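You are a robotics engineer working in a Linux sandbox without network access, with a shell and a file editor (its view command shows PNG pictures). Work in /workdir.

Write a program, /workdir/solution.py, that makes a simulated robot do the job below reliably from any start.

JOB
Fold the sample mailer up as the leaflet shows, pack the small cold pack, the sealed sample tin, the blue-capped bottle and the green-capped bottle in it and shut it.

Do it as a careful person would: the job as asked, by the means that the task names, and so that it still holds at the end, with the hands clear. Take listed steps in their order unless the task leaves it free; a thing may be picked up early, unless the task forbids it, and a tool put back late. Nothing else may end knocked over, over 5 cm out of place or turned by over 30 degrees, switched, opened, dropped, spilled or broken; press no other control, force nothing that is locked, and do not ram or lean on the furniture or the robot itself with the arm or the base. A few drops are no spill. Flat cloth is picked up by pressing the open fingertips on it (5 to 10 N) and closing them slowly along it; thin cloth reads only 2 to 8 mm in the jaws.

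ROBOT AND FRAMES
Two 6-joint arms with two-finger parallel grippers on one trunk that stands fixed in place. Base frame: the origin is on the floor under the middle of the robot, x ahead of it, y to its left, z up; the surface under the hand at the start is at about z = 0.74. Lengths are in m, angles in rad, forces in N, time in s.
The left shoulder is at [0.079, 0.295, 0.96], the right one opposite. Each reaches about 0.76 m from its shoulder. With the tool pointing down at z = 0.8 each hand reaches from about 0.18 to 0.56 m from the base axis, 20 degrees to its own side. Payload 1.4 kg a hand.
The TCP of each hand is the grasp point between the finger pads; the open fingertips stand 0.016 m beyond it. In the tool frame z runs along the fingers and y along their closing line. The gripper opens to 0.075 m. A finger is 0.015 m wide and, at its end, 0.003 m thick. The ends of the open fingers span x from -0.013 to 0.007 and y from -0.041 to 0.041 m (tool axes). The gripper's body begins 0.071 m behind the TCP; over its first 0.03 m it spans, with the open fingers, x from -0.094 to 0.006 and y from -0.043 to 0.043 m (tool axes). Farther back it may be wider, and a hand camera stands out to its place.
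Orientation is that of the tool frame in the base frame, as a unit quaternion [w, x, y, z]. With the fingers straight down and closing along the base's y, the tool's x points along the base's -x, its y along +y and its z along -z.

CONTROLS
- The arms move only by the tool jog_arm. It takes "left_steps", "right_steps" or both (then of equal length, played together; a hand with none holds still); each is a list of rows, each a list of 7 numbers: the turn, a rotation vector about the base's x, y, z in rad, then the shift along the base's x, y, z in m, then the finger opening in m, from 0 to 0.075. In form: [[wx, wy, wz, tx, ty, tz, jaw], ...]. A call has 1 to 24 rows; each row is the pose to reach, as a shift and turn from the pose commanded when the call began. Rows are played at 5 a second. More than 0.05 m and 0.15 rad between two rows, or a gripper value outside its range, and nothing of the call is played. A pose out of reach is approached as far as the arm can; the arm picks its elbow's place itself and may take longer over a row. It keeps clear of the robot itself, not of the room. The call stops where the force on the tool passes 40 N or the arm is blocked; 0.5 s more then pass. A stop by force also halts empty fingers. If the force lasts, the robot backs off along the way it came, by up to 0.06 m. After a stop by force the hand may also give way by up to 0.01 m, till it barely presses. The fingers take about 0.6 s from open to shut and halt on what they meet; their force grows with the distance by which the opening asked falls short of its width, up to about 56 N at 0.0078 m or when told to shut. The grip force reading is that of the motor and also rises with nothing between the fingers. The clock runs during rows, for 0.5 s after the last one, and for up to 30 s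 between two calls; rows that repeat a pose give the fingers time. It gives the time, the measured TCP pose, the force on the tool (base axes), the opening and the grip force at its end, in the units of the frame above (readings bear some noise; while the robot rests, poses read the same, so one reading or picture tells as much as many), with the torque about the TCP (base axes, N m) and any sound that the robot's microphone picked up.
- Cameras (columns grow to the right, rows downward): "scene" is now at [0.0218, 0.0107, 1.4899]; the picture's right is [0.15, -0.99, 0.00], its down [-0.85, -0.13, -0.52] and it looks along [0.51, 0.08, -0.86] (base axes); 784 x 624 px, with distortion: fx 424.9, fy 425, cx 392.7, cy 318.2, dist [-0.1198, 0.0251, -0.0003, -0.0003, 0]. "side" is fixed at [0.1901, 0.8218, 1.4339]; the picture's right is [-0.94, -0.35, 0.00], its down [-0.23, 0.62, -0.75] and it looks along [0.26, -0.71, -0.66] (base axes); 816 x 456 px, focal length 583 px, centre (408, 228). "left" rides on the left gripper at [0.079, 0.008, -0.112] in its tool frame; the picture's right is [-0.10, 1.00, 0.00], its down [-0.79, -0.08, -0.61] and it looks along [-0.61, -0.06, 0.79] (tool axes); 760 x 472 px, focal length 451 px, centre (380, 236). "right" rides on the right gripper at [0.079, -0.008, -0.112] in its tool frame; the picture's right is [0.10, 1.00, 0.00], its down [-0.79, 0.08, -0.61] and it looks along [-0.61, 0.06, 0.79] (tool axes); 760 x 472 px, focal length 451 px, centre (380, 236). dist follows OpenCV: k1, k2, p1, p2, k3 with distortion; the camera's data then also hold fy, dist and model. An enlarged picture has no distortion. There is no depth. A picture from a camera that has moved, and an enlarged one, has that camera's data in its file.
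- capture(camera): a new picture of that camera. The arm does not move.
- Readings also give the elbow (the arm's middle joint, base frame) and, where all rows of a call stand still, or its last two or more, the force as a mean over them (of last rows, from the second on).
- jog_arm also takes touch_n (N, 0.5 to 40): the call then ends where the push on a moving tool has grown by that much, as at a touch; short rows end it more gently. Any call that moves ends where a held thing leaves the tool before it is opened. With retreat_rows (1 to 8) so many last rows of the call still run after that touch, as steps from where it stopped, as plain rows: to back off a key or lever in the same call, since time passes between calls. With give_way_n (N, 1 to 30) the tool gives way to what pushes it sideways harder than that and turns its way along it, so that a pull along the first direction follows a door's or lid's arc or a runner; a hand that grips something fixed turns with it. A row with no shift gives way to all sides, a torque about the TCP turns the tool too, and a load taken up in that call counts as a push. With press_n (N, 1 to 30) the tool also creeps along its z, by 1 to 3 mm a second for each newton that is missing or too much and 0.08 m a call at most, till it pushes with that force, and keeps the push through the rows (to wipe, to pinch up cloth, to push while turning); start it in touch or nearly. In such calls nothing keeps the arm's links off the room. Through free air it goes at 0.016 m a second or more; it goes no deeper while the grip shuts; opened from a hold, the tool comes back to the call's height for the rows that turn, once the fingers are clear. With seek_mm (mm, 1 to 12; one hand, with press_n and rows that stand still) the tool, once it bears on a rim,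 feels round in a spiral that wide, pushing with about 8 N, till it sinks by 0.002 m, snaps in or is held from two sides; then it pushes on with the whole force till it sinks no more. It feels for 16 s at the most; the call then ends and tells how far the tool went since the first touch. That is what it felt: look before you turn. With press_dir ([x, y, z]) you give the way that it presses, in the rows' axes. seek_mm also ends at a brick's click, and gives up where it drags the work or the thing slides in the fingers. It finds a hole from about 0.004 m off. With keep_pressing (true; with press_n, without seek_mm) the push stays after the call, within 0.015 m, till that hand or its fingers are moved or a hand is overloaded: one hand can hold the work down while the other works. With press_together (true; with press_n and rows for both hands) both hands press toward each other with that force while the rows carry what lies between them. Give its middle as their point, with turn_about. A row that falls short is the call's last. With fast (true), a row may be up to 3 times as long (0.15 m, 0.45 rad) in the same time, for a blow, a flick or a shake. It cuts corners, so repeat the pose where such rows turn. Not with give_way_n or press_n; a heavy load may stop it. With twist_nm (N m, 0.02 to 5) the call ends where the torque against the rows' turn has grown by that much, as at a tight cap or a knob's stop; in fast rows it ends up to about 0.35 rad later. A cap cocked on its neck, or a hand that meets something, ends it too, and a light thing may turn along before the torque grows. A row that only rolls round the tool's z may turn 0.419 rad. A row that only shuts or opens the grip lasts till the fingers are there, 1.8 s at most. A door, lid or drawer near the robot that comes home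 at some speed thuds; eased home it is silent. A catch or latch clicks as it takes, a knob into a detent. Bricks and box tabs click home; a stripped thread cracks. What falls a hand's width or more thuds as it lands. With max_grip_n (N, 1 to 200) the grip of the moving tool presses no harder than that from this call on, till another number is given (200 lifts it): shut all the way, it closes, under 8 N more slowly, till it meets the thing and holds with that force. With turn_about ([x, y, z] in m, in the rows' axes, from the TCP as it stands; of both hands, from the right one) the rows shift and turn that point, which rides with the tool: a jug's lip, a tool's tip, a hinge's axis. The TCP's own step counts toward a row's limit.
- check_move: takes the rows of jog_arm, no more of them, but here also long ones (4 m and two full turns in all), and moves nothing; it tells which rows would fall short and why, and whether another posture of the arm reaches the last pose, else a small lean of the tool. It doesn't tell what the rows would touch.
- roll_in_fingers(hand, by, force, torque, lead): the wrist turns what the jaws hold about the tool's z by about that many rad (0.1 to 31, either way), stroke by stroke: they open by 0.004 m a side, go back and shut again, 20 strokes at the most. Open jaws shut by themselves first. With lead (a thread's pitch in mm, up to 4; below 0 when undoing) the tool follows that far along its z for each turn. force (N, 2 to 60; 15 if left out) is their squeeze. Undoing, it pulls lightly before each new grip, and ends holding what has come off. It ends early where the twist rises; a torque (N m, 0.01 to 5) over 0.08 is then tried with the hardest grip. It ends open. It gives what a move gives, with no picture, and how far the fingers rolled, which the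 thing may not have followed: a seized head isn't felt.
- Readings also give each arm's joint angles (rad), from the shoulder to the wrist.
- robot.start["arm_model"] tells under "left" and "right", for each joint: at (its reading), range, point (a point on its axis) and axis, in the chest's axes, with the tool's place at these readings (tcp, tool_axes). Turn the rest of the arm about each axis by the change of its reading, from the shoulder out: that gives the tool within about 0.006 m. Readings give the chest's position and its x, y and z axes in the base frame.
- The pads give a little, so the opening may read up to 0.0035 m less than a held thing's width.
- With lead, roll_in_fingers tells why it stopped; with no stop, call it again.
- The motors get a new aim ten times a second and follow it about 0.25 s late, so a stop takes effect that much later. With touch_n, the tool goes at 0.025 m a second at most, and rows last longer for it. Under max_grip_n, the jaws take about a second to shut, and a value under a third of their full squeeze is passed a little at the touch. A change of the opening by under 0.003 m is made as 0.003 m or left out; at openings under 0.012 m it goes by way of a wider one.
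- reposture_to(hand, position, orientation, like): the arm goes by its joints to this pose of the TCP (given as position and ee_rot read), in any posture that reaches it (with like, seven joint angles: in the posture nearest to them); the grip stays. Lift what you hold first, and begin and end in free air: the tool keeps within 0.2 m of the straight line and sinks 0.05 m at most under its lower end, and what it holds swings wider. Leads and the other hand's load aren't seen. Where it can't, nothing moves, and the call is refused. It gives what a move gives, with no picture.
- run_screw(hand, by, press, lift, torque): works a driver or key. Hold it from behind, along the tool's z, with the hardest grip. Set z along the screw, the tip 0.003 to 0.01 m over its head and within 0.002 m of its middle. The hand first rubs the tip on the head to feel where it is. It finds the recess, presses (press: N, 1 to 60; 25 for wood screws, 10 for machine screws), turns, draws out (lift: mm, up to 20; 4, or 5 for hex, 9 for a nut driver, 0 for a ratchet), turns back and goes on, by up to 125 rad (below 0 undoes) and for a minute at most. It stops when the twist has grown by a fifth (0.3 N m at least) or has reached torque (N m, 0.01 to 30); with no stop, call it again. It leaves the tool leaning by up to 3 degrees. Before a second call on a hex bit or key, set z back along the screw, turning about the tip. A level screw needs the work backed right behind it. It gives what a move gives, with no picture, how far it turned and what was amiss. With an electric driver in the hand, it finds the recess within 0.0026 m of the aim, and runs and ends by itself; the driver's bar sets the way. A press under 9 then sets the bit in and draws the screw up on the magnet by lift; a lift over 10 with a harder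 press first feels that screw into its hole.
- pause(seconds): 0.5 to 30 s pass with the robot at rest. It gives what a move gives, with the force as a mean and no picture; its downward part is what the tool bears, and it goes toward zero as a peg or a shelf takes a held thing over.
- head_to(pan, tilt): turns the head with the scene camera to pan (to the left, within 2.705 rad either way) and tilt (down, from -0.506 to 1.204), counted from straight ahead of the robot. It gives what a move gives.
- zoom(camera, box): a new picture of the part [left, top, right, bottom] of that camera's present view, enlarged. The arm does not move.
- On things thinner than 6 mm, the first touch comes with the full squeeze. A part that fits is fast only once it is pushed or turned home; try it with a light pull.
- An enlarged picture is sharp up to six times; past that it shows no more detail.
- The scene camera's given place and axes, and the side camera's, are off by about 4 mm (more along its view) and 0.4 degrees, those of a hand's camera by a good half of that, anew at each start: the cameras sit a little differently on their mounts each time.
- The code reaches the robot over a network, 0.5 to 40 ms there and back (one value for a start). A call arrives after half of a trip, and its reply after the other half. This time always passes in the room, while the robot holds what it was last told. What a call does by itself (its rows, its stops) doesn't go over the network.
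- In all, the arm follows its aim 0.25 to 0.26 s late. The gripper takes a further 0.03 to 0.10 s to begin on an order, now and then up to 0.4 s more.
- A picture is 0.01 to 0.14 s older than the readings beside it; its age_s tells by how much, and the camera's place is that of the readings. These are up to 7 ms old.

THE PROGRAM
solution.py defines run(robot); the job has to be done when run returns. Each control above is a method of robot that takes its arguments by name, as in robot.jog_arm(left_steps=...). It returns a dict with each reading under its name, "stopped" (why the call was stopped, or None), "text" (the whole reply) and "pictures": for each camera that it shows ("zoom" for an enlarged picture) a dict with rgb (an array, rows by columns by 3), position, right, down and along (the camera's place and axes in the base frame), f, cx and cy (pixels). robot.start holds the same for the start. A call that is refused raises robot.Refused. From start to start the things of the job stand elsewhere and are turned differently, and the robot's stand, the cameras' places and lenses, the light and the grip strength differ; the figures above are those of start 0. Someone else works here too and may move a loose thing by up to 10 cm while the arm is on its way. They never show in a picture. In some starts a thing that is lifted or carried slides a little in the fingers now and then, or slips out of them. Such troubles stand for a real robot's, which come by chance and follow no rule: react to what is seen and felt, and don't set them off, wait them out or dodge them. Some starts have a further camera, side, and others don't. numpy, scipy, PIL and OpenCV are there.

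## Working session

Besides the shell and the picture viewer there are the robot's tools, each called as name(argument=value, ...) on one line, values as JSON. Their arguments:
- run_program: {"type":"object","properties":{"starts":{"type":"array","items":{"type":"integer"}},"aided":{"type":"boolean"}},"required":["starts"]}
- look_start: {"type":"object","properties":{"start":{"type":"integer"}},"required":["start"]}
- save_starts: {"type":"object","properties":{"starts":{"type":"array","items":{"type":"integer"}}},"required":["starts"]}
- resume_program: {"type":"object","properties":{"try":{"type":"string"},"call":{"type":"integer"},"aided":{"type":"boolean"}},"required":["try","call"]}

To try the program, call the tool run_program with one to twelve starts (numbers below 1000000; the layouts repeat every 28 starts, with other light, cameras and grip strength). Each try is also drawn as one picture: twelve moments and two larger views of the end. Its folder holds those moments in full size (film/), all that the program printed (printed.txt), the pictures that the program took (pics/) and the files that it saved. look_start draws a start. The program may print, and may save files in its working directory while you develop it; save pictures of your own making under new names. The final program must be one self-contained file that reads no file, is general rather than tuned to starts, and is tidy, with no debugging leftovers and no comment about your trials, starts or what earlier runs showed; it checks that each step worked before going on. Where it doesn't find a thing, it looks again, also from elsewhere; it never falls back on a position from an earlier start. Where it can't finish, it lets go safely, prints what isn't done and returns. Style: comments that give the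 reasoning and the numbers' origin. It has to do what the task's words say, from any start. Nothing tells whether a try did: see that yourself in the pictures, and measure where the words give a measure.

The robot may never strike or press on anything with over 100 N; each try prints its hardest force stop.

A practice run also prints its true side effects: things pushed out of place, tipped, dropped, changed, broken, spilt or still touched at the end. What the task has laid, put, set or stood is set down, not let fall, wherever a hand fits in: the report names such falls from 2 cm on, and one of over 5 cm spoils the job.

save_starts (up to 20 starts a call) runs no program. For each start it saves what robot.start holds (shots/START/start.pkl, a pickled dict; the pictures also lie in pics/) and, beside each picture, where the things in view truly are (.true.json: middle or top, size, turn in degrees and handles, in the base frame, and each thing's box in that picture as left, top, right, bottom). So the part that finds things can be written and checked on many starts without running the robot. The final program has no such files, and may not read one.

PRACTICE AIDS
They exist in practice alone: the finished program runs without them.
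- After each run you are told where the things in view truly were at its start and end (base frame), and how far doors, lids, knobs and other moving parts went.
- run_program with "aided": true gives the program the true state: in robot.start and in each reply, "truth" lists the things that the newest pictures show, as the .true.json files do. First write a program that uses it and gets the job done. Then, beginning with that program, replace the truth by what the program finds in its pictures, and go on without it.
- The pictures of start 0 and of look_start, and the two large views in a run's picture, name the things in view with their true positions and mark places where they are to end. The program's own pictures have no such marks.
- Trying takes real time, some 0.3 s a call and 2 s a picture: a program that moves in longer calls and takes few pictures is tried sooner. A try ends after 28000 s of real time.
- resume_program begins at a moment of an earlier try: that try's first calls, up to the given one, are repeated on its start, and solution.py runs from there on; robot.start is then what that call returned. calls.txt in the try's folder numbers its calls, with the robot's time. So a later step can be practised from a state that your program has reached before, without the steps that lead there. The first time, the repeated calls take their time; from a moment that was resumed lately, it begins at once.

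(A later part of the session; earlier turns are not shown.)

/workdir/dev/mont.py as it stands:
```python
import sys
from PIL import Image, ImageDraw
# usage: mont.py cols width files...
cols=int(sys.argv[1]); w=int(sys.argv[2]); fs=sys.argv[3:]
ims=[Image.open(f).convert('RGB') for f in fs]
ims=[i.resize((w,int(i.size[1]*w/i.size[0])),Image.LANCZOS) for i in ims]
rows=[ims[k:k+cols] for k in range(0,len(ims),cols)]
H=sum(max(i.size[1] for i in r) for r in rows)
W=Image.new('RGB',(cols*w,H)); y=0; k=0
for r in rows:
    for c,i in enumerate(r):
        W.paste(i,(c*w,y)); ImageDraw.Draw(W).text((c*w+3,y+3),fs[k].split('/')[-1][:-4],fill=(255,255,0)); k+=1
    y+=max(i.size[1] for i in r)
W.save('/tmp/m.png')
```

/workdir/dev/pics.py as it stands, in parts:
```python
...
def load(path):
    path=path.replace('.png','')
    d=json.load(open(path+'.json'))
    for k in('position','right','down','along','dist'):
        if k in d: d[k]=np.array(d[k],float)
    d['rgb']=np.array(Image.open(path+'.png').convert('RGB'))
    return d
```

```bash
cd /workdir; cat dev/blank.py; cat dev/dbg.py; cat dev/e_head.py; cat dev/e_cal.py; cat dev/build.sh
```

```text
# ---------------------------------------------------------------- the flat blank
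OUTLINE = [
    [(-108.3, 0), (-109.8, 5.6), (-113.8, 9.6), (-119.3, 11.2), (-119.3, 100.2)],
    [(-117.1, 100.2), (-116, 124.8), (-101.6, 150), (-60.5, 150)],
    [(-55.6, 152), (-55.6, 168.7)], [(-51.9, 168.7), (-47.8, 237)],
    [(47.8, 237), (51.9, 168.7)], [(55.5, 168.7), (55.5, 152)],
    [(61.5, 150), (101.6, 150), (116, 124.8), (117.1, 100.2)],
    [(124.3, 103), (128.3, 112), (134.2, 120.8), (142.2, 129.8), (153, 139), (166.6, 148.3), (198.3, 148.3),
     (218.3, 93.3)],
    [(224.5, 87.7), (262, 87.7), (270, 86.2), (277.6, 81.4), (282.4, 74.2), (284, 65.8), (284, 0)],
    [(17, 94.5), (40, 94.5), (40, 99), (17, 99), (17, 94.5)],
    [(-40, 94.5), (-17, 94.5), (-17, 99), (-40, 99), (-40, 94.5)]]


def outline_samples(step=3.0):
    P, N = [], []
    for k, line in enumerate(OUTLINE):
        for a, b in zip(np.array(line[:-1], float), np.array(line[1:], float)):
            length = np.linalg.norm(b - a)
            d = (b - a) / length
            n = max(1, int((length - 2) / step))
            for t in (np.arange(n) + 0.5) / n:
                p = a + d * (1 + t * (length - 2))
                for s in (1, -1):
                    P.append([p[0] / 1000, s * p[1] / 1000, BOARD])
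                    N.append([-d[1], s * d[0], 0])
    return np.array(P), np.array(N)


EDGE_POINTS, EDGE_NORMALS = outline_samples()


def card_maps(rgb):
    """How card-coloured each pixel is (0 to 1), and where the robot's black parts hide the view."""
    f = cv2.GaussianBlur(rgb.astype(np.float32), (0, 0), 0.8)
    brown, light = f[..., 0] - 0.5 * (f[..., 1] + f[..., 2]), f.mean(2)
    card = brown > 0.6 * np.percentile(brown, 99)
    brown /= max(np.median(brown[card]), 1.0)
    box = np.ones((7, 7), np.uint8)
    dark = ((light < 0.5 * np.median(light[card])) & (brown < 0.3)).astype(np.uint8)
    return np.clip(brown, 0, 1), cv2.dilate(cv2.morphologyEx(dark, cv2.MORPH_OPEN, box), box).astype(np.float32)


def fit_camera(view, P, N, radii=(60, 40, 25, 12, 6, 4, 3)):
    """The camera pose at which the edge points P (outward normals N) lie on the card's edges."""
    card, dark = card_maps(view.rgb)
    c, R = view.c, view.R
    for r in np.repeat(radii, 2):
        uv = view.project(P, c, R)
        along = view.project(P + 1e-3 * np.cross([0, 0, 1], N), c, R) - uv
        n = unit(np.c_[along[:, 1], -along[:, 0]] + 1e-9)
        n *= np.sign((n * (view.project(P + 1e-3 * N, c, R) - uv)).sum(1))[:, None]
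        ds = max(0.5, r / 20)
        s = np.arange(-r - 2 * ds, r + 2.1 * ds, ds)
        line = uv[:, None] + s[None, :, None] * n[:, None]
        g, hidden = view.sample(card, line), view.sample(dark, line, 1) > 0
        cross = (g[:, :-1] >= 0.5) & (g[:, 1:] < 0.5) & ~hidden[:, :-1] & ~hidden[:, 1:]
        at = s[:-1] + ds * (g[:, :-1] - 0.5) / np.maximum(g[:, :-1] - g[:, 1:], 1e-6)
        ok = cross.any(1) & ((P - c) @ R[:, 2] > 0.03)
        y = at[np.arange(len(P)), np.argmin(np.where(cross, np.abs(at), 1e9), 1)][ok]
        J = np.stack([((view.project(P[ok], c + e[:3], rot(e[3:]) @ R) - uv[ok]) * n[ok]).sum(1) / 1e-5
                      for e in 1e-5 * np.eye(6)], 1)
        w = np.ones(len(y))
        for _ in range(5):
            H = J.T @ (J * w[:, None])
            x = np.linalg.solve(H + r * r * np.diag([1e3] * 3 + [10.0] * 3), J.T @ (w * y))
            w = 1 / (1 + ((y - J @ x) / (r / 5)) ** 2) ** 2
        c, R = c + x[:3], rot(x[3:]) @ R
    seen = ~hidden.any(1)
    return c, R, H, int((np.abs(y) < 1.5).sum()), int(seen.sum())


def sight(rig, arm, origin, Rm):
    rig.pause()
    view = View(rig.robot.capture(camera=arm.name)['pictures'][arm.name])
    mount = arm.mount(view)
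    view.c, view.R = arm.camera(mount, arm.q)
    c, R, H, good, seen = fit_camera(view, origin + EDGE_POINTS @ Rm.T, EDGE_NORMALS @ Rm.T)
    print('sight', arm.name, good, seen, ((c - view.c) * 1000).round(1), np.degrees(rotvec(R @ view.R.T)).round(1))
    if good < 80 or good < 0.7 * seen:
        return False
    # The model's own scatter (0.6 mm, 0.002 rad at the hand) comes on top of the fit's.
    cov = 10 * np.linalg.inv(H + np.eye(6)) + np.diag([0.0006 ** 2] * 3 + [0.002 ** 2] * 3)
    arm.sights.append((arm.q.copy(), mount, c, R, np.linalg.cholesky(np.linalg.inv(cov)).T))
    return True

import pickle, os, glob
np.set_printoptions(precision=4, suppress=True, linewidth=200)
def save_state(obj, name):
    _reg()
    rig = getattr(obj, 'rig', obj); robot = rig.robot; rig.robot = None; rep = rig.reply; rig.reply = None
    pickle.dump(obj, open(f'state_{name}.pkl', 'wb')); rig.robot = robot; rig.reply = rep
    print('CHECKPOINT', name, 'time', rep['time'])
def load_state(robot, path):
    _reg()
    obj = pickle.load(open(path, 'rb')); rig = getattr(obj, 'rig', obj); rig.robot = robot; rig.reply = robot.start
    return obj
def zoom_at(robot, cam, view, P, half):
    u, v = view.project(P); H, W = view.rgb.shape[:2]; a = half; b = half * H / W
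    u = np.clip(u, a, W - a); v = np.clip(v, b, H - b)
    return robot.zoom(camera=cam, box=[int(u - a), int(v - b), int(u + a), int(v + b)])
def short(n): return ''.join(w[0] for w in n[14:].split()).upper() if n[14:] not in ('lid',) else 'lid'
def tr(r):
    t = r.get('truth', []); m = [x for x in t if x['name'] == 'sample mailer']
    return (f"{m[0]['centre']} y{m[0]['yaw'] + 90} t{m[0]['tilt']} " if m else '') + ' '.join(f"{short(x['name'])}={x['now']:.0f}" for x in sorted(t, key=lambda x: x['name']) if 'now' in x and abs(x['now']) > 0.6)
import sys, types
def _reg():
    m = types.ModuleType('devmod'); m.__dict__.update(globals()); sys.modules['devmod'] = m
    for v in list(globals().values()):
        if isinstance(v, type) and v.__module__ in ('<run_path>', 'devmod'): v.__module__ = 'devmod'
def setup(robot,path):
    global rig,L,R
    rig=load_state(robot,path); L,R=rig.arms
def M(x,y,z): return rig.o+rig.Rm@np.array([x,y,z])/1000
def loc(p): return (rig.Rm.T@(p-rig.o)*1000).round(1)
def H(a,yaw=0,out=0,back=0): return rig.Rm@ry(-back)@rx(-a.side*out)@rz(-a.side*yaw)@DOWN
def F(x,y,z): return rig.Rm@np.array([x,y,z],float)
def look(tag,cam='side',at=(0,0,30),half=150,upd=False):
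    if cam in('left','right'): r=rig.robot.capture(camera=cam)
    else: r=zoom_at(rig.robot,cam,rig.sidev if cam=='side' else rig.scene,M(*at),half)
    print(tag,'L',loc(L.pose()[0]),'R',loc(R.pose()[0]),tr(r))
    if upd:
        t=[t for t in r['truth'] if t['name']=='sample mailer'][0]
        rig.o=np.array([*t['centre'][:2],0.74]); rig.Rm=rz(t['yaw']+90)
    return r
def ang(r,name):
    v=[x['now'] for x in r['truth'] if x['name']=='sample mailer '+name]
    return v[0] if v else None
def press(a,x,y,Q,N=10,jaw=0.0):
    rig.go(a,M(x,y,40),Q,jaw); rig.go(a,M(x,y,6)); rig.settle(a); rig.go(a,M(x,y,2),speed=0.03); rig.go(a,push=[0,0,-N],hold=1)
def peek(name):
    r=rig.robot.zoom(camera=L.name,box=[230,60,530,246]); return ang(r,name)

def guard(f):
    def run(robot):
        try: f(robot)
        except Failed as e: print('FAILED',e)
    return run
def U(th): return np.array([-np.cos(np.radians(th)),0,np.sin(np.radians(th))])
def drag(o1,Rm1,N=4):
    pts={a:np.array([0,a.side*0.135,0.002]) for a in rig.arms}; Q={a:ry(-15)@rx(-a.side*20)@rz(-a.side*60)@DOWN for a in rig.arms}
    p0={a:rig.o+rig.Rm@pts[a] for a in rig.arms}; p1={a:o1+Rm1@pts[a] for a in rig.arms}
    rig.move({a:[(p0[a]+[0,0,.04],Q[a],0),(p0[a]+[0,0,.008],)] for a in rig.arms}); rig.settle(L,R,within=0.003)
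    rig.move({a:[(p0[a],),(None,None,None,[0,0,-N])] for a in rig.arms},speed=0.012,hold=1)
    f={a:(N+2)*unit(p1[a]-p0[a])*min(1,np.linalg.norm(p1[a]-p0[a])/0.004)+[0,0,-N] for a in rig.arms}
    rig.move({a:[(None,None,None,f[a]),(p1[a],None,None,f[a]),(None,None,None,f[a]),(None,None,None,f[a]),(None,None,None,[0,0,-N]),(p1[a]+[0,0,.002],),(p1[a]+[0,0,.04],)] for a in rig.arms},speed=0.05)
def press(a,x,y,Q,N=10,jaw=0.0):
    rig.go(a,M(x,y,40),Q,jaw); rig.go(a,M(x,y,10)); rig.settle(a); rig.go(a,M(x,y,2),speed=0.012); rig.go(a,push=[0,0,-N],hold=1)
def tq(a): return rig.Rm.T@np.array(rig.reply[a.name+'_torque']),rig.Rm.T@a.force
def peeks(*names):
    r=zoom_at(rig.robot,'side',rig.sidev,M(0,120,40),120); return r
def sidelift(a,f=5,upto=45,log=False):
    s=a.side; jaw=0.04; Q=H(a,0,13,0); n=F(0,s,0)
    oy=np.array([0,np.sign(Q[:,1]@n)*jaw/2,0]); off=Q@oy
    P=lambda r,z: M(0,s*(103.3+r),z)-off
    rig.go(a,P(146,40),Q,jaw); rig.go(a,P(142,8)); rig.settle(a)
    rig.go(a,P(141,-1),speed=0.01,hold=1)
    rig.move({a:[(P(135,-1),None,None,-2*n+[0,0,-2]),(P(133,-1),None,None,-f*n+[0,0,-2]),(P(132,-1),None,None,-f*n)]},speed=0.01,hold=1)
    rig.go(a,P(131,12),push=-f*n,speed=0.015)
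    rig.move({a:[(P(132*np.cos(t),132*np.sin(t)),None,None,-f*n*(1-t)) for t in np.radians(np.arange(10,upto+1,5))]},speed=0.03)
    return P
def run(robot):
    rig=Rig(robot); L,R=rig.arms
    t=[t for t in robot.start['truth'] if t['name']=='sample mailer'][0]
    o=np.array([*t['centre'][:2],0.74]); Rm=rz(t['yaw']+90)
    rig.scene=View(robot.start['pictures']['scene']); rig.sidev=View(robot.start['pictures']['side']); rig.o=o; rig.Rm=Rm
    for a in rig.arms: rig.reposture(a,np.array([0.3,0.4*a.side,0.96]),DOWN)
    for a in rig.arms:
        s=a.side
        for k,(x,y,z,roll,pitch,yaw) in enumerate([(-.03,.12,.10,0,-15,20),(-.04,.06,.07,35,-10,0),(0,.12,.07,40,0,60),(.02,.04,.08,10,-35,40),(-.07,.0,.07,0,0,-20),(-.06,.1,.07,0,-30,90),(0.02,.1,.06,20,-40,-10)]):
            rig.go(a,o+[x,y*s,z],rx(-s*roll)@ry(pitch)@rz(-s*yaw)@DOWN,0.0,speed=0.2)
            e=(a.pose()[0]-a.aim[0])*1000; rig.settle(a); print('err',e.round(1),((a.pose()[0]-a.aim[0])*1000).round(1),(a.bias*1000).round(0))
            if sight(rig,a,o,Rm): res=a.calibrate()
        print(res.round(1),(a.cal*1000).round(1))
        rig.go(a,[0.33,0.36*s,0.9],DOWN,speed=0.2)
    save_state(rig,'cal')
#!/bin/bash
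cd /workdir; cat dev/core.py dev/model.py dev/blank.py dev/dbg.py dev/e_head.py "$@" > solution.py; python3 -m py_compile solution.py
```

```bash
cd /workdir; cat dev/geo.py dev/off.py dev/x.py; for r in 009 010 011; do echo ---- $r; sed -n '/^def run/,$p;' runs/${r}_start0/solution.py | head -60; done; grep -n "def trial" -A25 runs/011_start0/solution.py;  grep -n "def lift" -A25 runs/011_start0/solution.py
```

```text
# offline clearance model and drawing (dev only)
import pickle
def _line(a,b,n): return [np.array(a,float)+(np.array(b,float)-a)*t for t in np.linspace(0,1,n)]
def hand_spheres(jaw):
    """tool frame about the shut tips, mm: x,y,z,r,tag (0 tip, 1 finger, 2 body, 3 camera)"""
    S=[]
    for s in (1,-1):
        for h in (1.5,6,12,18,25,32,40,48,56,63,70,77):
            t=3+0.12*h if h<25 else min(24,6+0.4*(h-25)); w=6+h if h<=56 else min(97,62+(h-56)*2.5)
            r=min(t/2,4)
            for x in np.linspace(6-r,-w+r,int((w+6)/9)+2):
                for y in {r,t-r}: S.append([x,s*(jaw*500+y),-h,r,0 if h<20 else 1])
    for x in np.linspace(-87,-4,7):
        for y in np.linspace(-31,31,5): S.append([x,y,-91,12,2])
    for h in range(110,200,15): S.append([-44,0,-h,29,2])
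    S.append([-82,0,-115,15,2])
    for x in range(-10,70,10): S.append([x,0,-138,6,3])
    S.append([85,0,-138,20,3])
    return np.array(S)
def arm_spheres(a,q,jaw):
    p,R,axes,pts=a.chain(q); tip=p+R@TIP
    S=hand_spheres(jaw); out=np.c_[tip+S[:,:3]@R.T/1000,S[:,3]/1000,S[:,4]]
    ex=[]
    for d in (0.0,0.015,0.028): ex.append([*(pts[4]+d*axes[4]),0.034,4])
    for P in _line(pts[3],pts[4]+0.0*axes[4],5): ex.append([*P,0.034,4])
    for d in (-0.015,0.015): ex.append([*(pts[3]+d*axes[3]),0.036,4])
    for P in _line(pts[3],pts[2],9)[1:]: ex.append([*P,0.04,5])
    out=np.r_[out,ex]
    # carry over to the calibrated pose
    pt,Rt,_=a.tip(q); out[:,:3]=(out[:,:3]-tip)@(Rt@R.T).T+pt
    return out
def poly_dist(P,poly):
    """P in the flat blank's frame (mm) to the panel's mid-plane polygon"""
    A=np.array(poly,float); B=np.roll(A,-1,0); d=B-A
    t=np.clip(((P[:,None,:2]-A)*d).sum(2)/(d*d).sum(1),0,1)
    e=np.linalg.norm(P[:,None,:2]-A-t[...,None]*d,axis=2).min(1)
    c=((A[:,1]>P[:,1:2])!=(B[:,1]>P[:,1:2]))&(P[:,0:1]<A[:,0]+d[:,0]*(P[:,1:2]-A[:,1])/np.where(d[:,1]==0,1e-9,d[:,1]))
    e[c.sum(1)%2==1]=0
    return np.hypot(e,P[:,2]-1.5)-1.5
TAGS=['tip','finger','body','cam','wrist','forearm']
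def clearance(S,o,Rm,angles,below=8):
    P=(S[:,:3]-o)@Rm*1000; out={}
    for n,(Q,t) in panel_frames(angles).items():
        d=poly_dist((P-t)@Q,PANELS[n][3])-S[:,3]*1000; k=d.argmin()
        if d[k]<below: out[n]=(round(d[k]),TAGS[int(S[k,4])])
    m=S[:,4]>0; z=P[m,2]-S[m,3]*1000
    if z.min()<30 and S[m][z.argmin(),4]>1: out['table']=(round(z.min()),TAGS[int(S[m][z.argmin(),4])])
    return out
def gap(S,T):
    d=np.linalg.norm(S[:,None,:3]-T[None,:,:3],axis=2)-S[:,None,3]-T[None,:,3]; i,j=np.unravel_index(d.argmin(),d.shape)
    return round(d[i,j]*1000),TAGS[int(S[i,4])],TAGS[int(T[j,4])]
def draw(Ss,o,Rm,angles,size=380,scale=0.75,title=''):
    ims=[]
    for V in (np.array([[0,-1,0],[-1,0,0],[0,0,-1.]]),np.array([[0,-1,0],[0,0,-1],[1,0,0.]]),np.array([[-1,0,0],[0,0,-1],[0,-1,0.]])):
        im=np.full((size,size,3),255,np.uint8); items=[]; c=np.array([20,0,110])
        uv=lambda P: ((P-c)@V[:2].T*scale+size/2).astype(np.int32)
        for n,(Q,t) in panel_frames(angles).items():
            P=np.array([[*p,1.5] for p in PANELS[n][3]])@Q.T+t; items.append((P.mean(0)@V[2],'p',uv(P)))
        for k,S in enumerate(Ss):
            P=(S[:,:3]-o)@Rm*1000
            for p,r,g in zip(P,S[:,3],S[:,4]): items.append((p@V[2],'s',(uv(p),max(1,int(r*1000*scale)),(200-25*int(g),120,60) if k==0 else (60,120,200-25*int(g)))))
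        for _,kind,d in sorted(items,key=lambda x:-x[0]):
            if kind=='p': cv2.fillPoly(im,[d],(140,190,225))
            else: cv2.circle(im,tuple(map(int,d[0])),d[1],d[2],-1)
        for _,kind,d in items:
            if kind=='p': cv2.polylines(im,[d],True,(0,0,0),1)
        ims.append(im)
    im=np.hstack(ims); cv2.putText(im,title,(4,14),0,0.45,(0,0,200)); return im
def offline(start=0):
    s=pickle.load(open(f'/workdir/shots/{start}/start.pkl','rb')); return [Arm(n,s) for n in SIDE]
def beam(S):
    d=np.hypot(np.maximum(S[:,0]-0.153,0),np.maximum(np.abs(S[:,2]-0.862)-0.031,0))-S[:,3]; return round(d.min()*1000)
import numpy as np
np.set_printoptions(precision=2,suppress=True,linewidth=200)
for f in ('core','model','geo'): exec(open(f'/workdir/dev/{f}.py').read())
L,R=offline()
o=np.array([0.37,0,0.74]); Rm=np.eye(3)
def M(x,y,z): return o+Rm@np.array([x,y,z])/1000
def H(a,yaw=0,out=0,back=0): return Rm@ry(-back)@rx(-a.side*out)@rz(-a.side*yaw)@DOWN
def put(a,p,Q,jaw=0):
    best=min((a.solve(p,Q,np.array(q0)) for q0 in (a.q_aim,[0.7*a.side,0.7,1.7,0.3,1.57,0],)),key=lambda x:x[1]); a.q_aim=best[0]
    return arm_spheres(a,best[0],jaw),best[0],best[1]
def pushed(a,q,f,jaw): return arm_spheres(a,q+a.tip(q)[2][:3].T@np.array(f,float)/STIFFNESS,jaw)
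@guard
def run(robot):
    setup(robot,'/workdir/runs/014_start0/state_drag.pkl')
    drag(np.array([0.42,-0.01,0.74]),np.eye(3)); look('dragged','scene',half=200,upd=True)
    rig.go(L,M(0,220,60)); save_state(rig,'sq')
    press(R,0,-65,H(R,90,35,8),15)
    P=sidelift(L); look('lift',at=(0,150,40),half=120); print(tq(L))
    rig.go(L,P(125,100)); rig.go(L,P(165,90),jaw=0); look('rel',at=(0,150,40),half=120,upd=True)
    Q=H(L,0,55,0)
    rig.go(L,M(0,265,25),Q); 
    W=lambda th,r=52: M(0,103.3+r*np.cos(np.radians(th))+5*np.sin(np.radians(th)),1.5+r*np.sin(np.radians(th))-5*np.cos(np.radians(th)))
    rig.go(L,M(0,215,14),speed=0.05); now=30
    for th,wait in ((60,0),(75,0),(90,0),(90,10),(105,0),(120,0),(135,0)):
        rig.move({L:[(W(t),H(L,0,55 if t<70 else 40,0),0,F(0,-3*np.sin(np.radians(t)),3*np.cos(np.radians(t)))) for t in np.arange(now,th+1,5)]},speed=0.05,hold=3); t1=tq(L)[1]
        if wait: rig.pause(wait)
        a1=tr(peeks())[22:]; p=loc(L.pose()[0])
        now=max(th-45,40); rig.move({L:[(W(t),) for t in np.arange(th,now-1,-5)]},speed=0.05)
        a2=tr(peeks())[22:]; rig.pause(3); a3=tr(peeks())[22:]; print('==',th,wait,p,t1,a1,'|',a2,'|',a3)
---- 009
def run(robot):
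    setup(robot,'/workdir/runs/007_start0/state_cal.pkl')
    rig.go(R,M(0,-40,30),Rm@rx(30)@DOWN,0.0); rig.go(R,M(0,-40,3),push=[0,0,-12])
    for tilt,jaw,f,sp in((8,.07,3,.02),(8,.07,7,.02),(18,.05,3,.02),(18,.05,7,.02),(12,0,3,.02),(12,0,7,.02),(45,.03,3,.02),(8,.07,5,.08)):
        Q=Rm@ry(-12)@rx(-tilt)@DOWN; off=Q@[0,jaw/2 if jaw else -.003,0]
        fin=lambda: loc(L.pose()[0]+L.pose()[1]@[0,jaw/2 if jaw else -.003,0])
        rig.go(L,M(0,250,25)-off,Q,jaw); rig.go(L,M(0,246,5)-off); rig.settle(L)
        rig.go(L,M(0,245,1)-off,push=[0,0,-2],speed=0.02)
        rig.go(L,M(0,238,1)-off,push=Rm@[0,-f,-1.5],speed=0.02,hold=2); out=[fin()]
        for y,z in((238,8),(237,16),(234,26)):
            rig.go(L,M(0,y,z)-off,push=Rm@[0,-f,0],speed=sp); out.append(fin())
        r=robot.capture(camera='left')
        print((tilt,jaw,f,sp),*out,tr(r))
        rig.go(L,M(0,250,30)-off); rig.go(L,M(0,250,50)-off); rig.go(L,M(0,225,50)-off); rig.go(L,M(0,225,3)-off,push=[0,0,-2]); rig.go(L,M(0,225,25)-off)
---- 010
def run(robot):
    setup(robot,'/workdir/runs/007_start0/state_cal.pkl')
    rig.go(R,M(20,-40,30),Rm@rx(35)@DOWN,0.0); rig.go(R,M(20,-40,3),push=[0,0,-10])
    P=lift(L,(-82,100),(0,1),50,Rm@ry(-10)@rx(-14)@DOWN)
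    look('lifted',at=(-80,100,20))
    rig.go(L,P(60,30),speed=.05); look('free',at=(-80,100,20))
    rig.go(L,P(60,15),speed=.05); rig.go(L,P(35,15),speed=.05)
    for r in (5,-15,-35):
        rig.go(L,P(r,28),Rm@ry(-10)@rx(-25)@DOWN,speed=.05); look('push',at=(-80,100,20))
        rig.go(L,P(50,28),speed=.05); look('free',at=(-80,100,20))
    rig.pause(20); look('later',at=(-80,100,20))
    rig.go(L,P(50,90))
    Q=Rm@ry(-14)@rx(-25)@rz(-90)@DOWN
    rig.go(L,M(-130,50,90),Q)
    P=lift(L,(-54,45),(-1,0),65.3,Q); Q=Rm@ry(-30)@rx(-25)@rz(-90)@DOWN
    look('lifted',at=(-80,50,20))
    rig.go(L,P(80,40),speed=.05); look('free',at=(-80,50,20))
    rig.go(L,P(80,15),speed=.05); rig.go(L,P(50,15),speed=.05)
    for r in (5,-10,-25):
        rig.go(L,P(r,38),Q,speed=.05); look('push',at=(-80,50,20))
        rig.go(L,P(60,38),speed=.05); look('free',at=(-80,50,20))
    rig.pause(20); look('later',at=(-80,50,20))
---- 011
def run(robot):
    setup(robot,'/workdir/runs/007_start0/state_cal.pkl')
    rig.go(R,M(20,-40,30),Rm@rx(35)@DOWN,0.0); rig.go(R,M(20,-40,3),push=[0,0,-12])
    for tilt,jaw,f in((14,0,4),(14,0,8),(14,.06,4),(14,.06,8)):
        trial(L,(-82,100),(0,1),50,Rm@rx(-tilt)@DOWN,jaw,f)
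    for tilt,jaw,f in((14,0,4),(14,0,9),(14,.06,4),(14,.06,9)):
        trial(L,(-54,60),(-1,0),65.3,Rm@ry(-tilt)@rx(-8)@rz(-90)@DOWN,jaw,f)
432:def trial(a,hinge,out,Lp,Q,jaw,f,zs=(6,12,20,28),sp=0.02):
433-    hinge=np.array(hinge,float); out=np.array(out,float); n=Rm@[*out,0]
434-    sy=np.sign(Q[:,1]@n); oy=np.array([0,sy*(jaw/2 if jaw else -.003),0]); off=Q@oy
435-    P=lambda r,z: M(*(hinge+out*r),z)-off
436-    def fin():
437-        p=loc(a.pose()[0]+a.pose()[1]@oy); return np.array([(p[:2]-hinge)@out,p[2]]).round(1)
438-    rig.go(a,P(Lp+12,30),Q,jaw); rig.go(a,P(Lp+8,5)); rig.settle(a)
439-    rig.go(a,P(Lp+7,1),push=[0,0,-2],speed=0.02); log=[fin()]
440-    rig.go(a,P(Lp,1),push=-f*n+[0,0,-1.5],speed=0.02,hold=2); log.append(fin())
441-    rig.robot.zoom(camera=a.name,box=[230,60,530,246])
442-    for z in zs:
443-        rig.go(a,P(np.sqrt(Lp*Lp-z*z),z),push=-f*n,speed=sp); log.append(fin())
444-    r=rig.robot.capture(camera=a.name); print(jaw,f,*log,tr(r)[22:],end=' ')
445-    rig.go(a,P(Lp+15,zs[-1])); r=rig.robot.capture(camera=a.name); print('->',tr(r)[22:])
446-    rig.go(a,P(Lp+15,55)); rig.go(a,P(Lp-8,55)); rig.go(a,P(Lp-12,35)); rig.go(a,P(Lp-8,3),push=[0,0,-3]); rig.go(a,P(Lp-8,30))
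447-def run(robot):
448-    setup(robot,'/workdir/runs/007_start0/state_cal.pkl')
449-    rig.go(R,M(20,-40,30),Rm@rx(35)@DOWN,0.0); rig.go(R,M(20,-40,3),push=[0,0,-12])
450-    for tilt,jaw,f in((14,0,4),(14,0,8),(14,.06,4),(14,.06,8)):
451-        trial(L,(-82,100),(0,1),50,Rm@rx(-tilt)@DOWN,jaw,f)
452-    for tilt,jaw,f in((14,0,4),(14,0,9),(14,.06,4),(14,.06,9)):
453-        trial(L,(-54,60),(-1,0),65.3,Rm@ry(-tilt)@rx(-8)@rz(-90)@DOWN,jaw,f)
425:def lift(a,hinge,out,Lp,Q,f=4,upto=40):
426-    hinge=np.array(hinge,float); out=np.array(out,float); P=lambda r,z: M(*(hinge+out*r),z); n=Rm@[*out,0]
427-    rig.go(a,P(Lp+12,30),Q,0.0); rig.go(a,P(Lp+10,5)); rig.settle(a)
428-    rig.go(a,P(Lp+9,1),push=[0,0,-2],speed=0.02)
429-    rig.go(a,P(Lp+2,1),push=-f*n+[0,0,-1.5],speed=0.02,hold=2)
430-    rig.move({a:[(P(Lp*np.cos(t)+2,Lp*np.sin(t)+1),None,None,-f*n*(1-t)) for t in np.radians(np.arange(8,upto+1,8))]},speed=0.025)
431-    return P
432-def trial(a,hinge,out,Lp,Q,jaw,f,zs=(6,12,20,28),sp=0.02):
433-    hinge=np.array(hinge,float); out=np.array(out,float); n=Rm@[*out,0]
434-    sy=np.sign(Q[:,1]@n); oy=np.array([0,sy*(jaw/2 if jaw else -.003),0]); off=Q@oy
435-    P=lambda r,z: M(*(hinge+out*r),z)-off
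436-    def fin():
437-        p=loc(a.pose()[0]+a.pose()[1]@oy); return np.array([(p[:2]-hinge)@out,p[2]]).round(1)
438-    rig.go(a,P(Lp+12,30),Q,jaw); rig.go(a,P(Lp+8,5)); rig.settle(a)
439-    rig.go(a,P(Lp+7,1),push=[0,0,-2],speed=0.02); log=[fin()]
440-    rig.go(a,P(Lp,1),push=-f*n+[0,0,-1.5],speed=0.02,hold=2); log.append(fin())
441-    rig.robot.zoom(camera=a.name,box=[230,60,530,246])
442-    for z in zs:
443-        rig.go(a,P(np.sqrt(Lp*Lp-z*z),z),push=-f*n,speed=sp); log.append(fin())
444-    r=rig.robot.capture(camera=a.name); print(jaw,f,*log,tr(r)[22:],end=' ')
445-    rig.go(a,P(Lp+15,zs[-1])); r=rig.robot.capture(camera=a.name); print('->',tr(r)[22:])
446-    rig.go(a,P(Lp+15,55)); rig.go(a,P(Lp-8,55)); rig.go(a,P(Lp-12,35)); rig.go(a,P(Lp-8,3),push=[0,0,-3]); rig.go(a,P(Lp-8,30))
447-def run(robot):
448-    setup(robot,'/workdir/runs/007_start0/state_cal.pkl')
449-    rig.go(R,M(20,-40,30),Rm@rx(35)@DOWN,0.0); rig.go(R,M(20,-40,3),push=[0,0,-12])
450-    for tilt,jaw,f in((14,0,4),(14,0,8),(14,.06,4),(14,.06,8)):
```

View /workdir/start0/pics/000_scene.png

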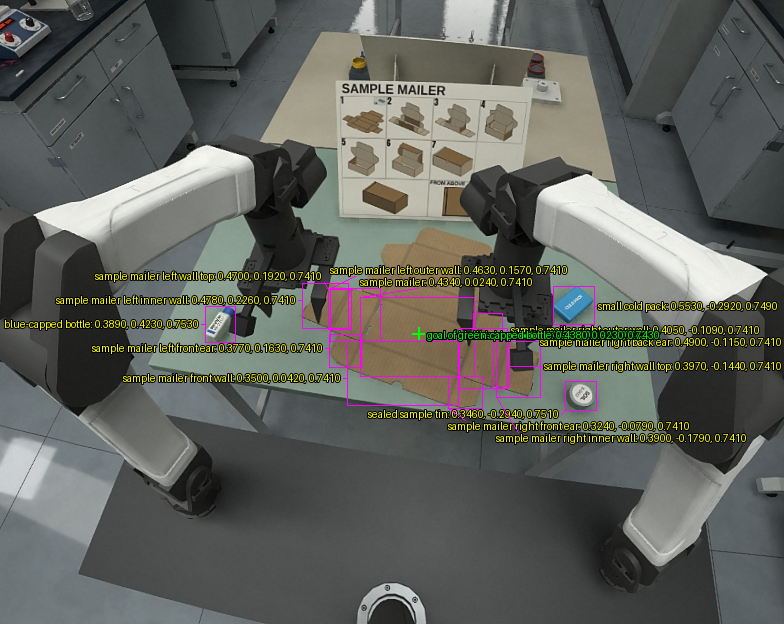

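View /workdir/start0/pics/000_side.png

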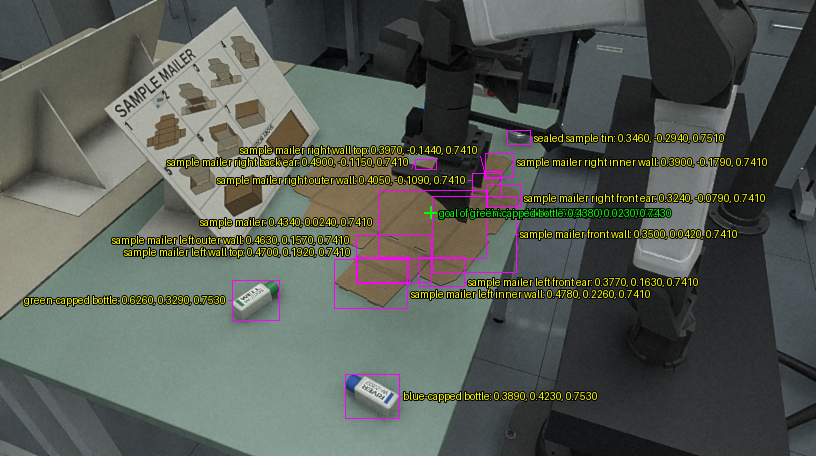

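```bash
cd /workdir; for r in 009 010 011 022; do echo ---- $r; grep -v "reply:" runs/${r}_start0/printed.txt | head -30 | cut -c1-330; done; cat runs/022_start0/calls.txt | sed -n 75,110p | cut -c1-150
```

```text
---- 009
(8, 0.07, 3, 0.02) [ -2.8 238.6   0.2] [ -2.  235.8   5.9] [ -2.4 235.6  13.4] [ -1.7 233.5  25.1] [0.434, 0.024, 0.741] y-12.0 t0 LIW=4 LOW=6 LWT=5
(8, 0.07, 7, 0.02) [ -0.9 234.7   0.7] [ -0.3 235.1   5.2] [ -0.9 234.1  13.8] [ -1.3 230.7  25.2] [0.434, 0.024, 0.741] y-12.0 t0 LIW=9 LOW=2 LWT=9
(18, 0.05, 3, 0.02) [ -2.9 236.    1.3] [ -2.8 236.    5.8] [ -2.  234.9  16.9] [ -2.4 233.8  26. ] [0.434, 0.024, 0.741] y-12.0 t0 LIW=5 LOW=6 LWT=5
(18, 0.05, 7, 0.02) [ -2.5 235.1   0.8] [ -1.1 234.9   7. ] [ -1.6 233.4  14.7] [ -2.  230.9  25.9] [0.434, 0.024, 0.741] y-12.0 t0 LIW=9 LOW=2 LWT=9
(12, 0, 3, 0.02) [ -0.6 236.    1.2] [ -0.8 236.    5.3] [ -0.4 235.2  13.1] [  0.1 233.3  25.4] [0.434, 0.024, 0.741] y-12.0 t0 LIW=3 LOW=4 LWT=3
(12, 0, 7, 0.02) [ -0.8 234.1   1.7] [ -1.7 234.1   7. ] [ -1.1 232.8  15.7] [ -1.3 229.2  27.6] [0.434, 0.024, 0.741] y-12.0 t0 LIW=10 LOW=1 LWT=10
  stopped: stopped in row 3 (left hand): the force on the tool passed its limit at 40 N (the readings are from after the stop); the commanded pose is now the measured one
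(45, 0.03, 3, 0.02) [ -2.8 238.4   2.7] [ -6.4 236.5   7.7] [ -6.9 235.3  13.2] [ -4.2 233.9  25.1] [0.434, 0.024, 0.741] y-12.0 t0 
(8, 0.07, 5, 0.08) [ -0.2 238.2   0.8] [ -2.5 233.7   2.6] [ -2.1 212.8  13.7] [ -4.4 210.4  22.3] [0.433, 0.021, 0.741] y-12.0 t0 
---- 010
lifted L [-81.1 134.   34. ] R [ 13.9 -49.4   2.1] F [ 0.1  0.2 -0.8] [0.434, 0.024, 0.741] y-12.0 t0 LFE=1
free L [-79.  158.1  32.5] R [ 13.9 -49.4   2.1] F [-0.9 -0.1  0.6] [0.434, 0.024, 0.741] y-12.0 t0 LFE=1
push L [-81.  105.1  28.9] R [ 13.6 -49.5   1.4] F [-1.   0.2 -0.3] [0.434, 0.024, 0.741] y-12.0 t0 LFE=1
free L [-81.1 149.8  27.3] R [ 13.4 -49.3   1.6] F [-3.8 -0.9  0.7] [0.434, 0.024, 0.741] y-12.0 t0 LFE=1
push L [-81.8  84.3  27.9] R [ 13.8 -49.    1.7] F [ 2.5  0.3 -0.9] [0.434, 0.024, 0.741] y-12.0 t0 LFE=1
free L [-81.7 150.4  27.7] R [ 14.2 -49.4   1.9] F [-2.5  0.5  0.4] [0.434, 0.024, 0.741] y-12.0 t0 LFE=1
push L [-82.4  64.4  27.8] R [ 14.2 -49.4   1.9] F [-0.8  0.5 -1.4] [0.434, 0.024, 0.741] y-12.0 t0 LFE=1
free L [-80.5 149.5  27.2] R [ 14.3 -49.    2.2] F [-4.1 -0.3  0.9] [0.434, 0.024, 0.741] y-12.0 t0 LFE=1
later L [-79.2 150.4  27.2] R [ 14.  -48.7   1.8] F [-0.5 -0.4  0.2] [0.434, 0.024, 0.741] y-12.0 t0 LFE=1
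lifted L [-94.   43.2  48.2] R [ 13.8 -48.6   1.8] F [-1.3 -0.6 -3.1] [0.434, 0.024, 0.741] y-12.0 t0 LFE=1
free L [-132.3   44.6   41.1] R [ 13.8 -48.6   1.8] F [ 3.1 -1.4 -1. ] [0.434, 0.024, 0.741] y-12.0 t0 LFE=1
push L [-58.8  43.4  40.1] R [ 13.7 -48.5   2. ] F [ 2.7 -1.1 -0.7] [0.434, 0.025, 0.741] y-12.0 t0 LFE=1
free L [-113.5   44.9   39. ] R [ 13.7 -48.5   2. ] F [ 2.  -0.2 -1.4] [0.434, 0.025, 0.741] y-12.0 t0 LFE=1
push L [-43.5  44.3  37.5] R [ 13.7 -48.5   2. ] F [-2.3  0.4  1.5] [0.434, 0.025, 0.741] y-12.0 t0 LFE=1
free L [-114.6   44.7   39.3] R [ 13.7 -48.5   1.2] F [ 1.6  0.  -0.8] [0.434, 0.025, 0.741] y-12.0 t0 LFE=1
push L [-28.3  45.   37.9] R [ 13.4 -48.3   1.4] F [-2.9  1.   0. ] [0.434, 0.025, 0.741] y-12.0 t0 LFE=1
free L [-113.5   44.4   38.7] R [ 13.4 -48.3   1.4] F [ 3.3 -0.8 -2.6] [0.434, 0.025, 0.741] y-12.0 t0 LFE=1
later L [-114.9   43.5   38.5] R [ 14.1 -47.8   1.9] F [ 1.8 -0.7 -1.3] [0.434, 0.025, 0.741] y-12.0 t0 LFE=1
---- 011
0 4 [56.7 -0.9] [45.6 -0.2] [45.3  5.4] [30.7 17.1] [27.3 23.9] [23.6 31.6] y-12.0 t0  -> y-12.0 t0 
0 8 [56.6 -0.6] [43.2  0.2] [12.  14.2] [ 9.6 21.8] [ 7.5 28.6] [ 3.6 36.9] y-11.0 t0  -> y-11.0 t0 
0.06 4 [58.8 -0.8] [43.9 -0. ] [43.7  3.6] [37.1 11. ] [30.5 20.8] [26.2 28.5] y-11.0 t0  -> y-11.0 t0 
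0.06 8 [56.3 -0.7] [42.5 -0.2] [40.6  5.6] [39.7 11.7] [35.6 23.1] [27.  34.6] y-10.0 t0 LFE=44 -> y-10.0 t0 LFE=17
0 4 [75.4 -0.2] [63.   0.9] [38.9 19.2] [31.9 27.1] [28.5 36.1] [26.3 43.2] y-12.0 t0 LFE=10 -> y-12.0 t0 LFE=10
0 9 [75.8  0. ] [ 2.4 31.6] [-6.6 46. ] [-8.1 52.7] [-8.  59.2] [-11.5  69.6] y-12.0 t0 LFE=10 -> y-12.0 t0 LFE=10
0.06 4 [76.   0.3] [59.7  0.2] [42.2 14.7] [32.8 23.5] [27.9 32.7] [25.  40.6] y-13.0 t0 FW=1 LFE=10 -> y-13.0 t0 FW=1 LFE=10
0.06 9 [76.3 -0.1] [-0.5 26.2] [-8.4 39.1] [-10.3  45.2] [-11.7  52.9] [-14.4  61. ] y-13.0 t0 FW=1 LFE=10 -> y-13.0 t0 FW=1 LFE=10
  stopped: stopped in row 2 (left hand): the force on the tool passed its limit at 40 N (the readings are from after the stop); the commanded pose is now the measured one
---- 022
dragged L [-13.3 109.   43.1] R [  44.5 -153.    42.3] [0.42, -0.013, 0.742] y2.0 t0 
CHECKPOINT sq time 109.2
lift L [  2.3 172.8  96.9] R [  0.5 -66.3   3.5] [0.421, -0.012, 0.741] y2.0 t0 
(array([-0.0307, -0.0189, -0.05  ]), array([ 2.9017, -0.0013, -1.5   ]))
rel L [ -0.1 247.8  94.7] R [  0.3 -66.    3.6] [0.421, -0.012, 0.741] y2.0 t0 
== 60 0 [ -1.5 124.   54. ] [ 2.2231  0.6228 -1.5   ]  y2.0 t0  |  y2.0 t0  |  y2.0 t0 
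== 75 0 [  2.3 109.   59.1] [ 0.3928 -0.2138 -1.1   ]  y2.0 t0  |  y2.0 t0  |  y2.0 t0 
== 90 0 [-0.4 96.4 60.7] [-0.2893  0.3103 -0.9   ]  y2.0 t0  |  y2.0 t0  |  y2.0 t0 
== 90 10 [ 0.3 95.7 60.5] [-0.896   0.1313 -1.1   ]  y2.0 t0  |  y2.0 t0  |  y2.0 t0 
== 105 0 [ 1.9 83.9 59.1] [-1.8814  0.566   0.9   ]  y2.0 t0  |  y2.0 t0  |  y2.0 t0 
== 120 0 [-1.6 74.8 48.3] [-2.3881  0.3836  0.3   ]  y2.0 t0  |  y2.0 t0  |  y2.0 t0 
== 135 0 [-0.8 65.6 38.3] [-1.9499  1.4689  0.8   ]  y2.0 t0  |  y2.0 t0  |  y2.0 t0 
75 93.9 s zoom
76 95.2 s jog_arm
77 95.2 s zoom
78 96.8 s jog_arm
79 97.9 s jog_arm
80 97.9 s zoom
81 101.1 s jog_arm
82 102.0 s jog_arm
83 103.9 s jog_arm
84 107.9 s jog_arm
85 107.9 s zoom
86 109.2 s jog_arm
87 111.1 s jog_arm
88 111.8 s jog_arm
89 112.7 s jog_arm
90 114.1 s jog_arm
91 115.8 s jog_arm
92 118.5 s jog_arm
93 119.5 s jog_arm
94 121.2 s jog_arm
95 122.9 s jog_arm
96 124.5 s jog_arm
97 128.2 s jog_arm
98 128.2 s zoom
99 129.1 s jog_arm
100 130.1 s jog_arm
101 130.1 s zoom
102 132.0 s jog_arm
103 133.8 s jog_arm
104 137.5 s jog_arm
105 137.5 s zoom
106 139.1 s jog_arm
107 139.1 s zoom
108 142.6 s pause
109 142.6 s zoom
110 145.8 s jog_arm
```

```bash
cd /workdir; ls pics | head -30; ls runs/00*_start0/pics | head -80; ls shots/0 shots/0/pics
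```

```text
runs/002_start0/pics:
000_left.json
000_left.png
000_right.json
000_right.png
000_scene.json
000_scene.png
000_side.json
000_side.png
001_zoom.json
001_zoom.png
002_zoom.json
002_zoom.png
003_zoom.json
003_zoom.png
004_zoom.json
004_zoom.png
005_zoom.json
005_zoom.png
007_scene.json
007_scene.png
008_zoom.json
008_zoom.png
009_zoom.json
009_zoom.png

runs/003_start0/pics:
000_left.json
000_left.png
000_right.json
000_right.png
000_scene.json
000_scene.png
000_side.json
000_side.png
002_scene.json
002_scene.png
003_zoom.json
003_zoom.png
004_zoom.json
004_zoom.png
005_zoom.json
005_zoom.png
006_zoom.json
006_zoom.png
007_zoom.json
007_zoom.png
008_zoom.json
008_zoom.png
011_zoom.json
011_zoom.png
012_zoom.json
012_zoom.png
013_left.json
013_left.png
016_zoom.json
016_zoom.png
017_zoom.json
017_zoom.png
018_left.json
018_left.png
022_zoom.json
022_zoom.png
023_zoom.json
023_zoom.png
024_left.json
024_left.png
027_zoom.json
027_zoom.png
028_zoom.json
028_zoom.png
029_left.json
029_left.png
033_zoom.json
033_zoom.png
034_zoom.json
034_zoom.png
035_left.json
035_left.png

shots/0:
pics
start.pkl

shots/0/pics:
000_left.json
000_left.png
000_left.true.json
000_right.json
000_right.png
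000_right.true.json
000_scene.json
000_scene.png
000_scene.true.json
000_side.json
000_side.png
000_side.true.json
```

```bash
cd /workdir; python3 dev/mont.py 2 700 runs/002_start0/pics/00{1,2,3,4}_zoom.png; cat shots/0/pics/000_scene.true.json | python3 -c "
import json,sys
for t in json.load(sys.stdin): print(t)" | cut -c1-420
```

```text
time_s
things
```

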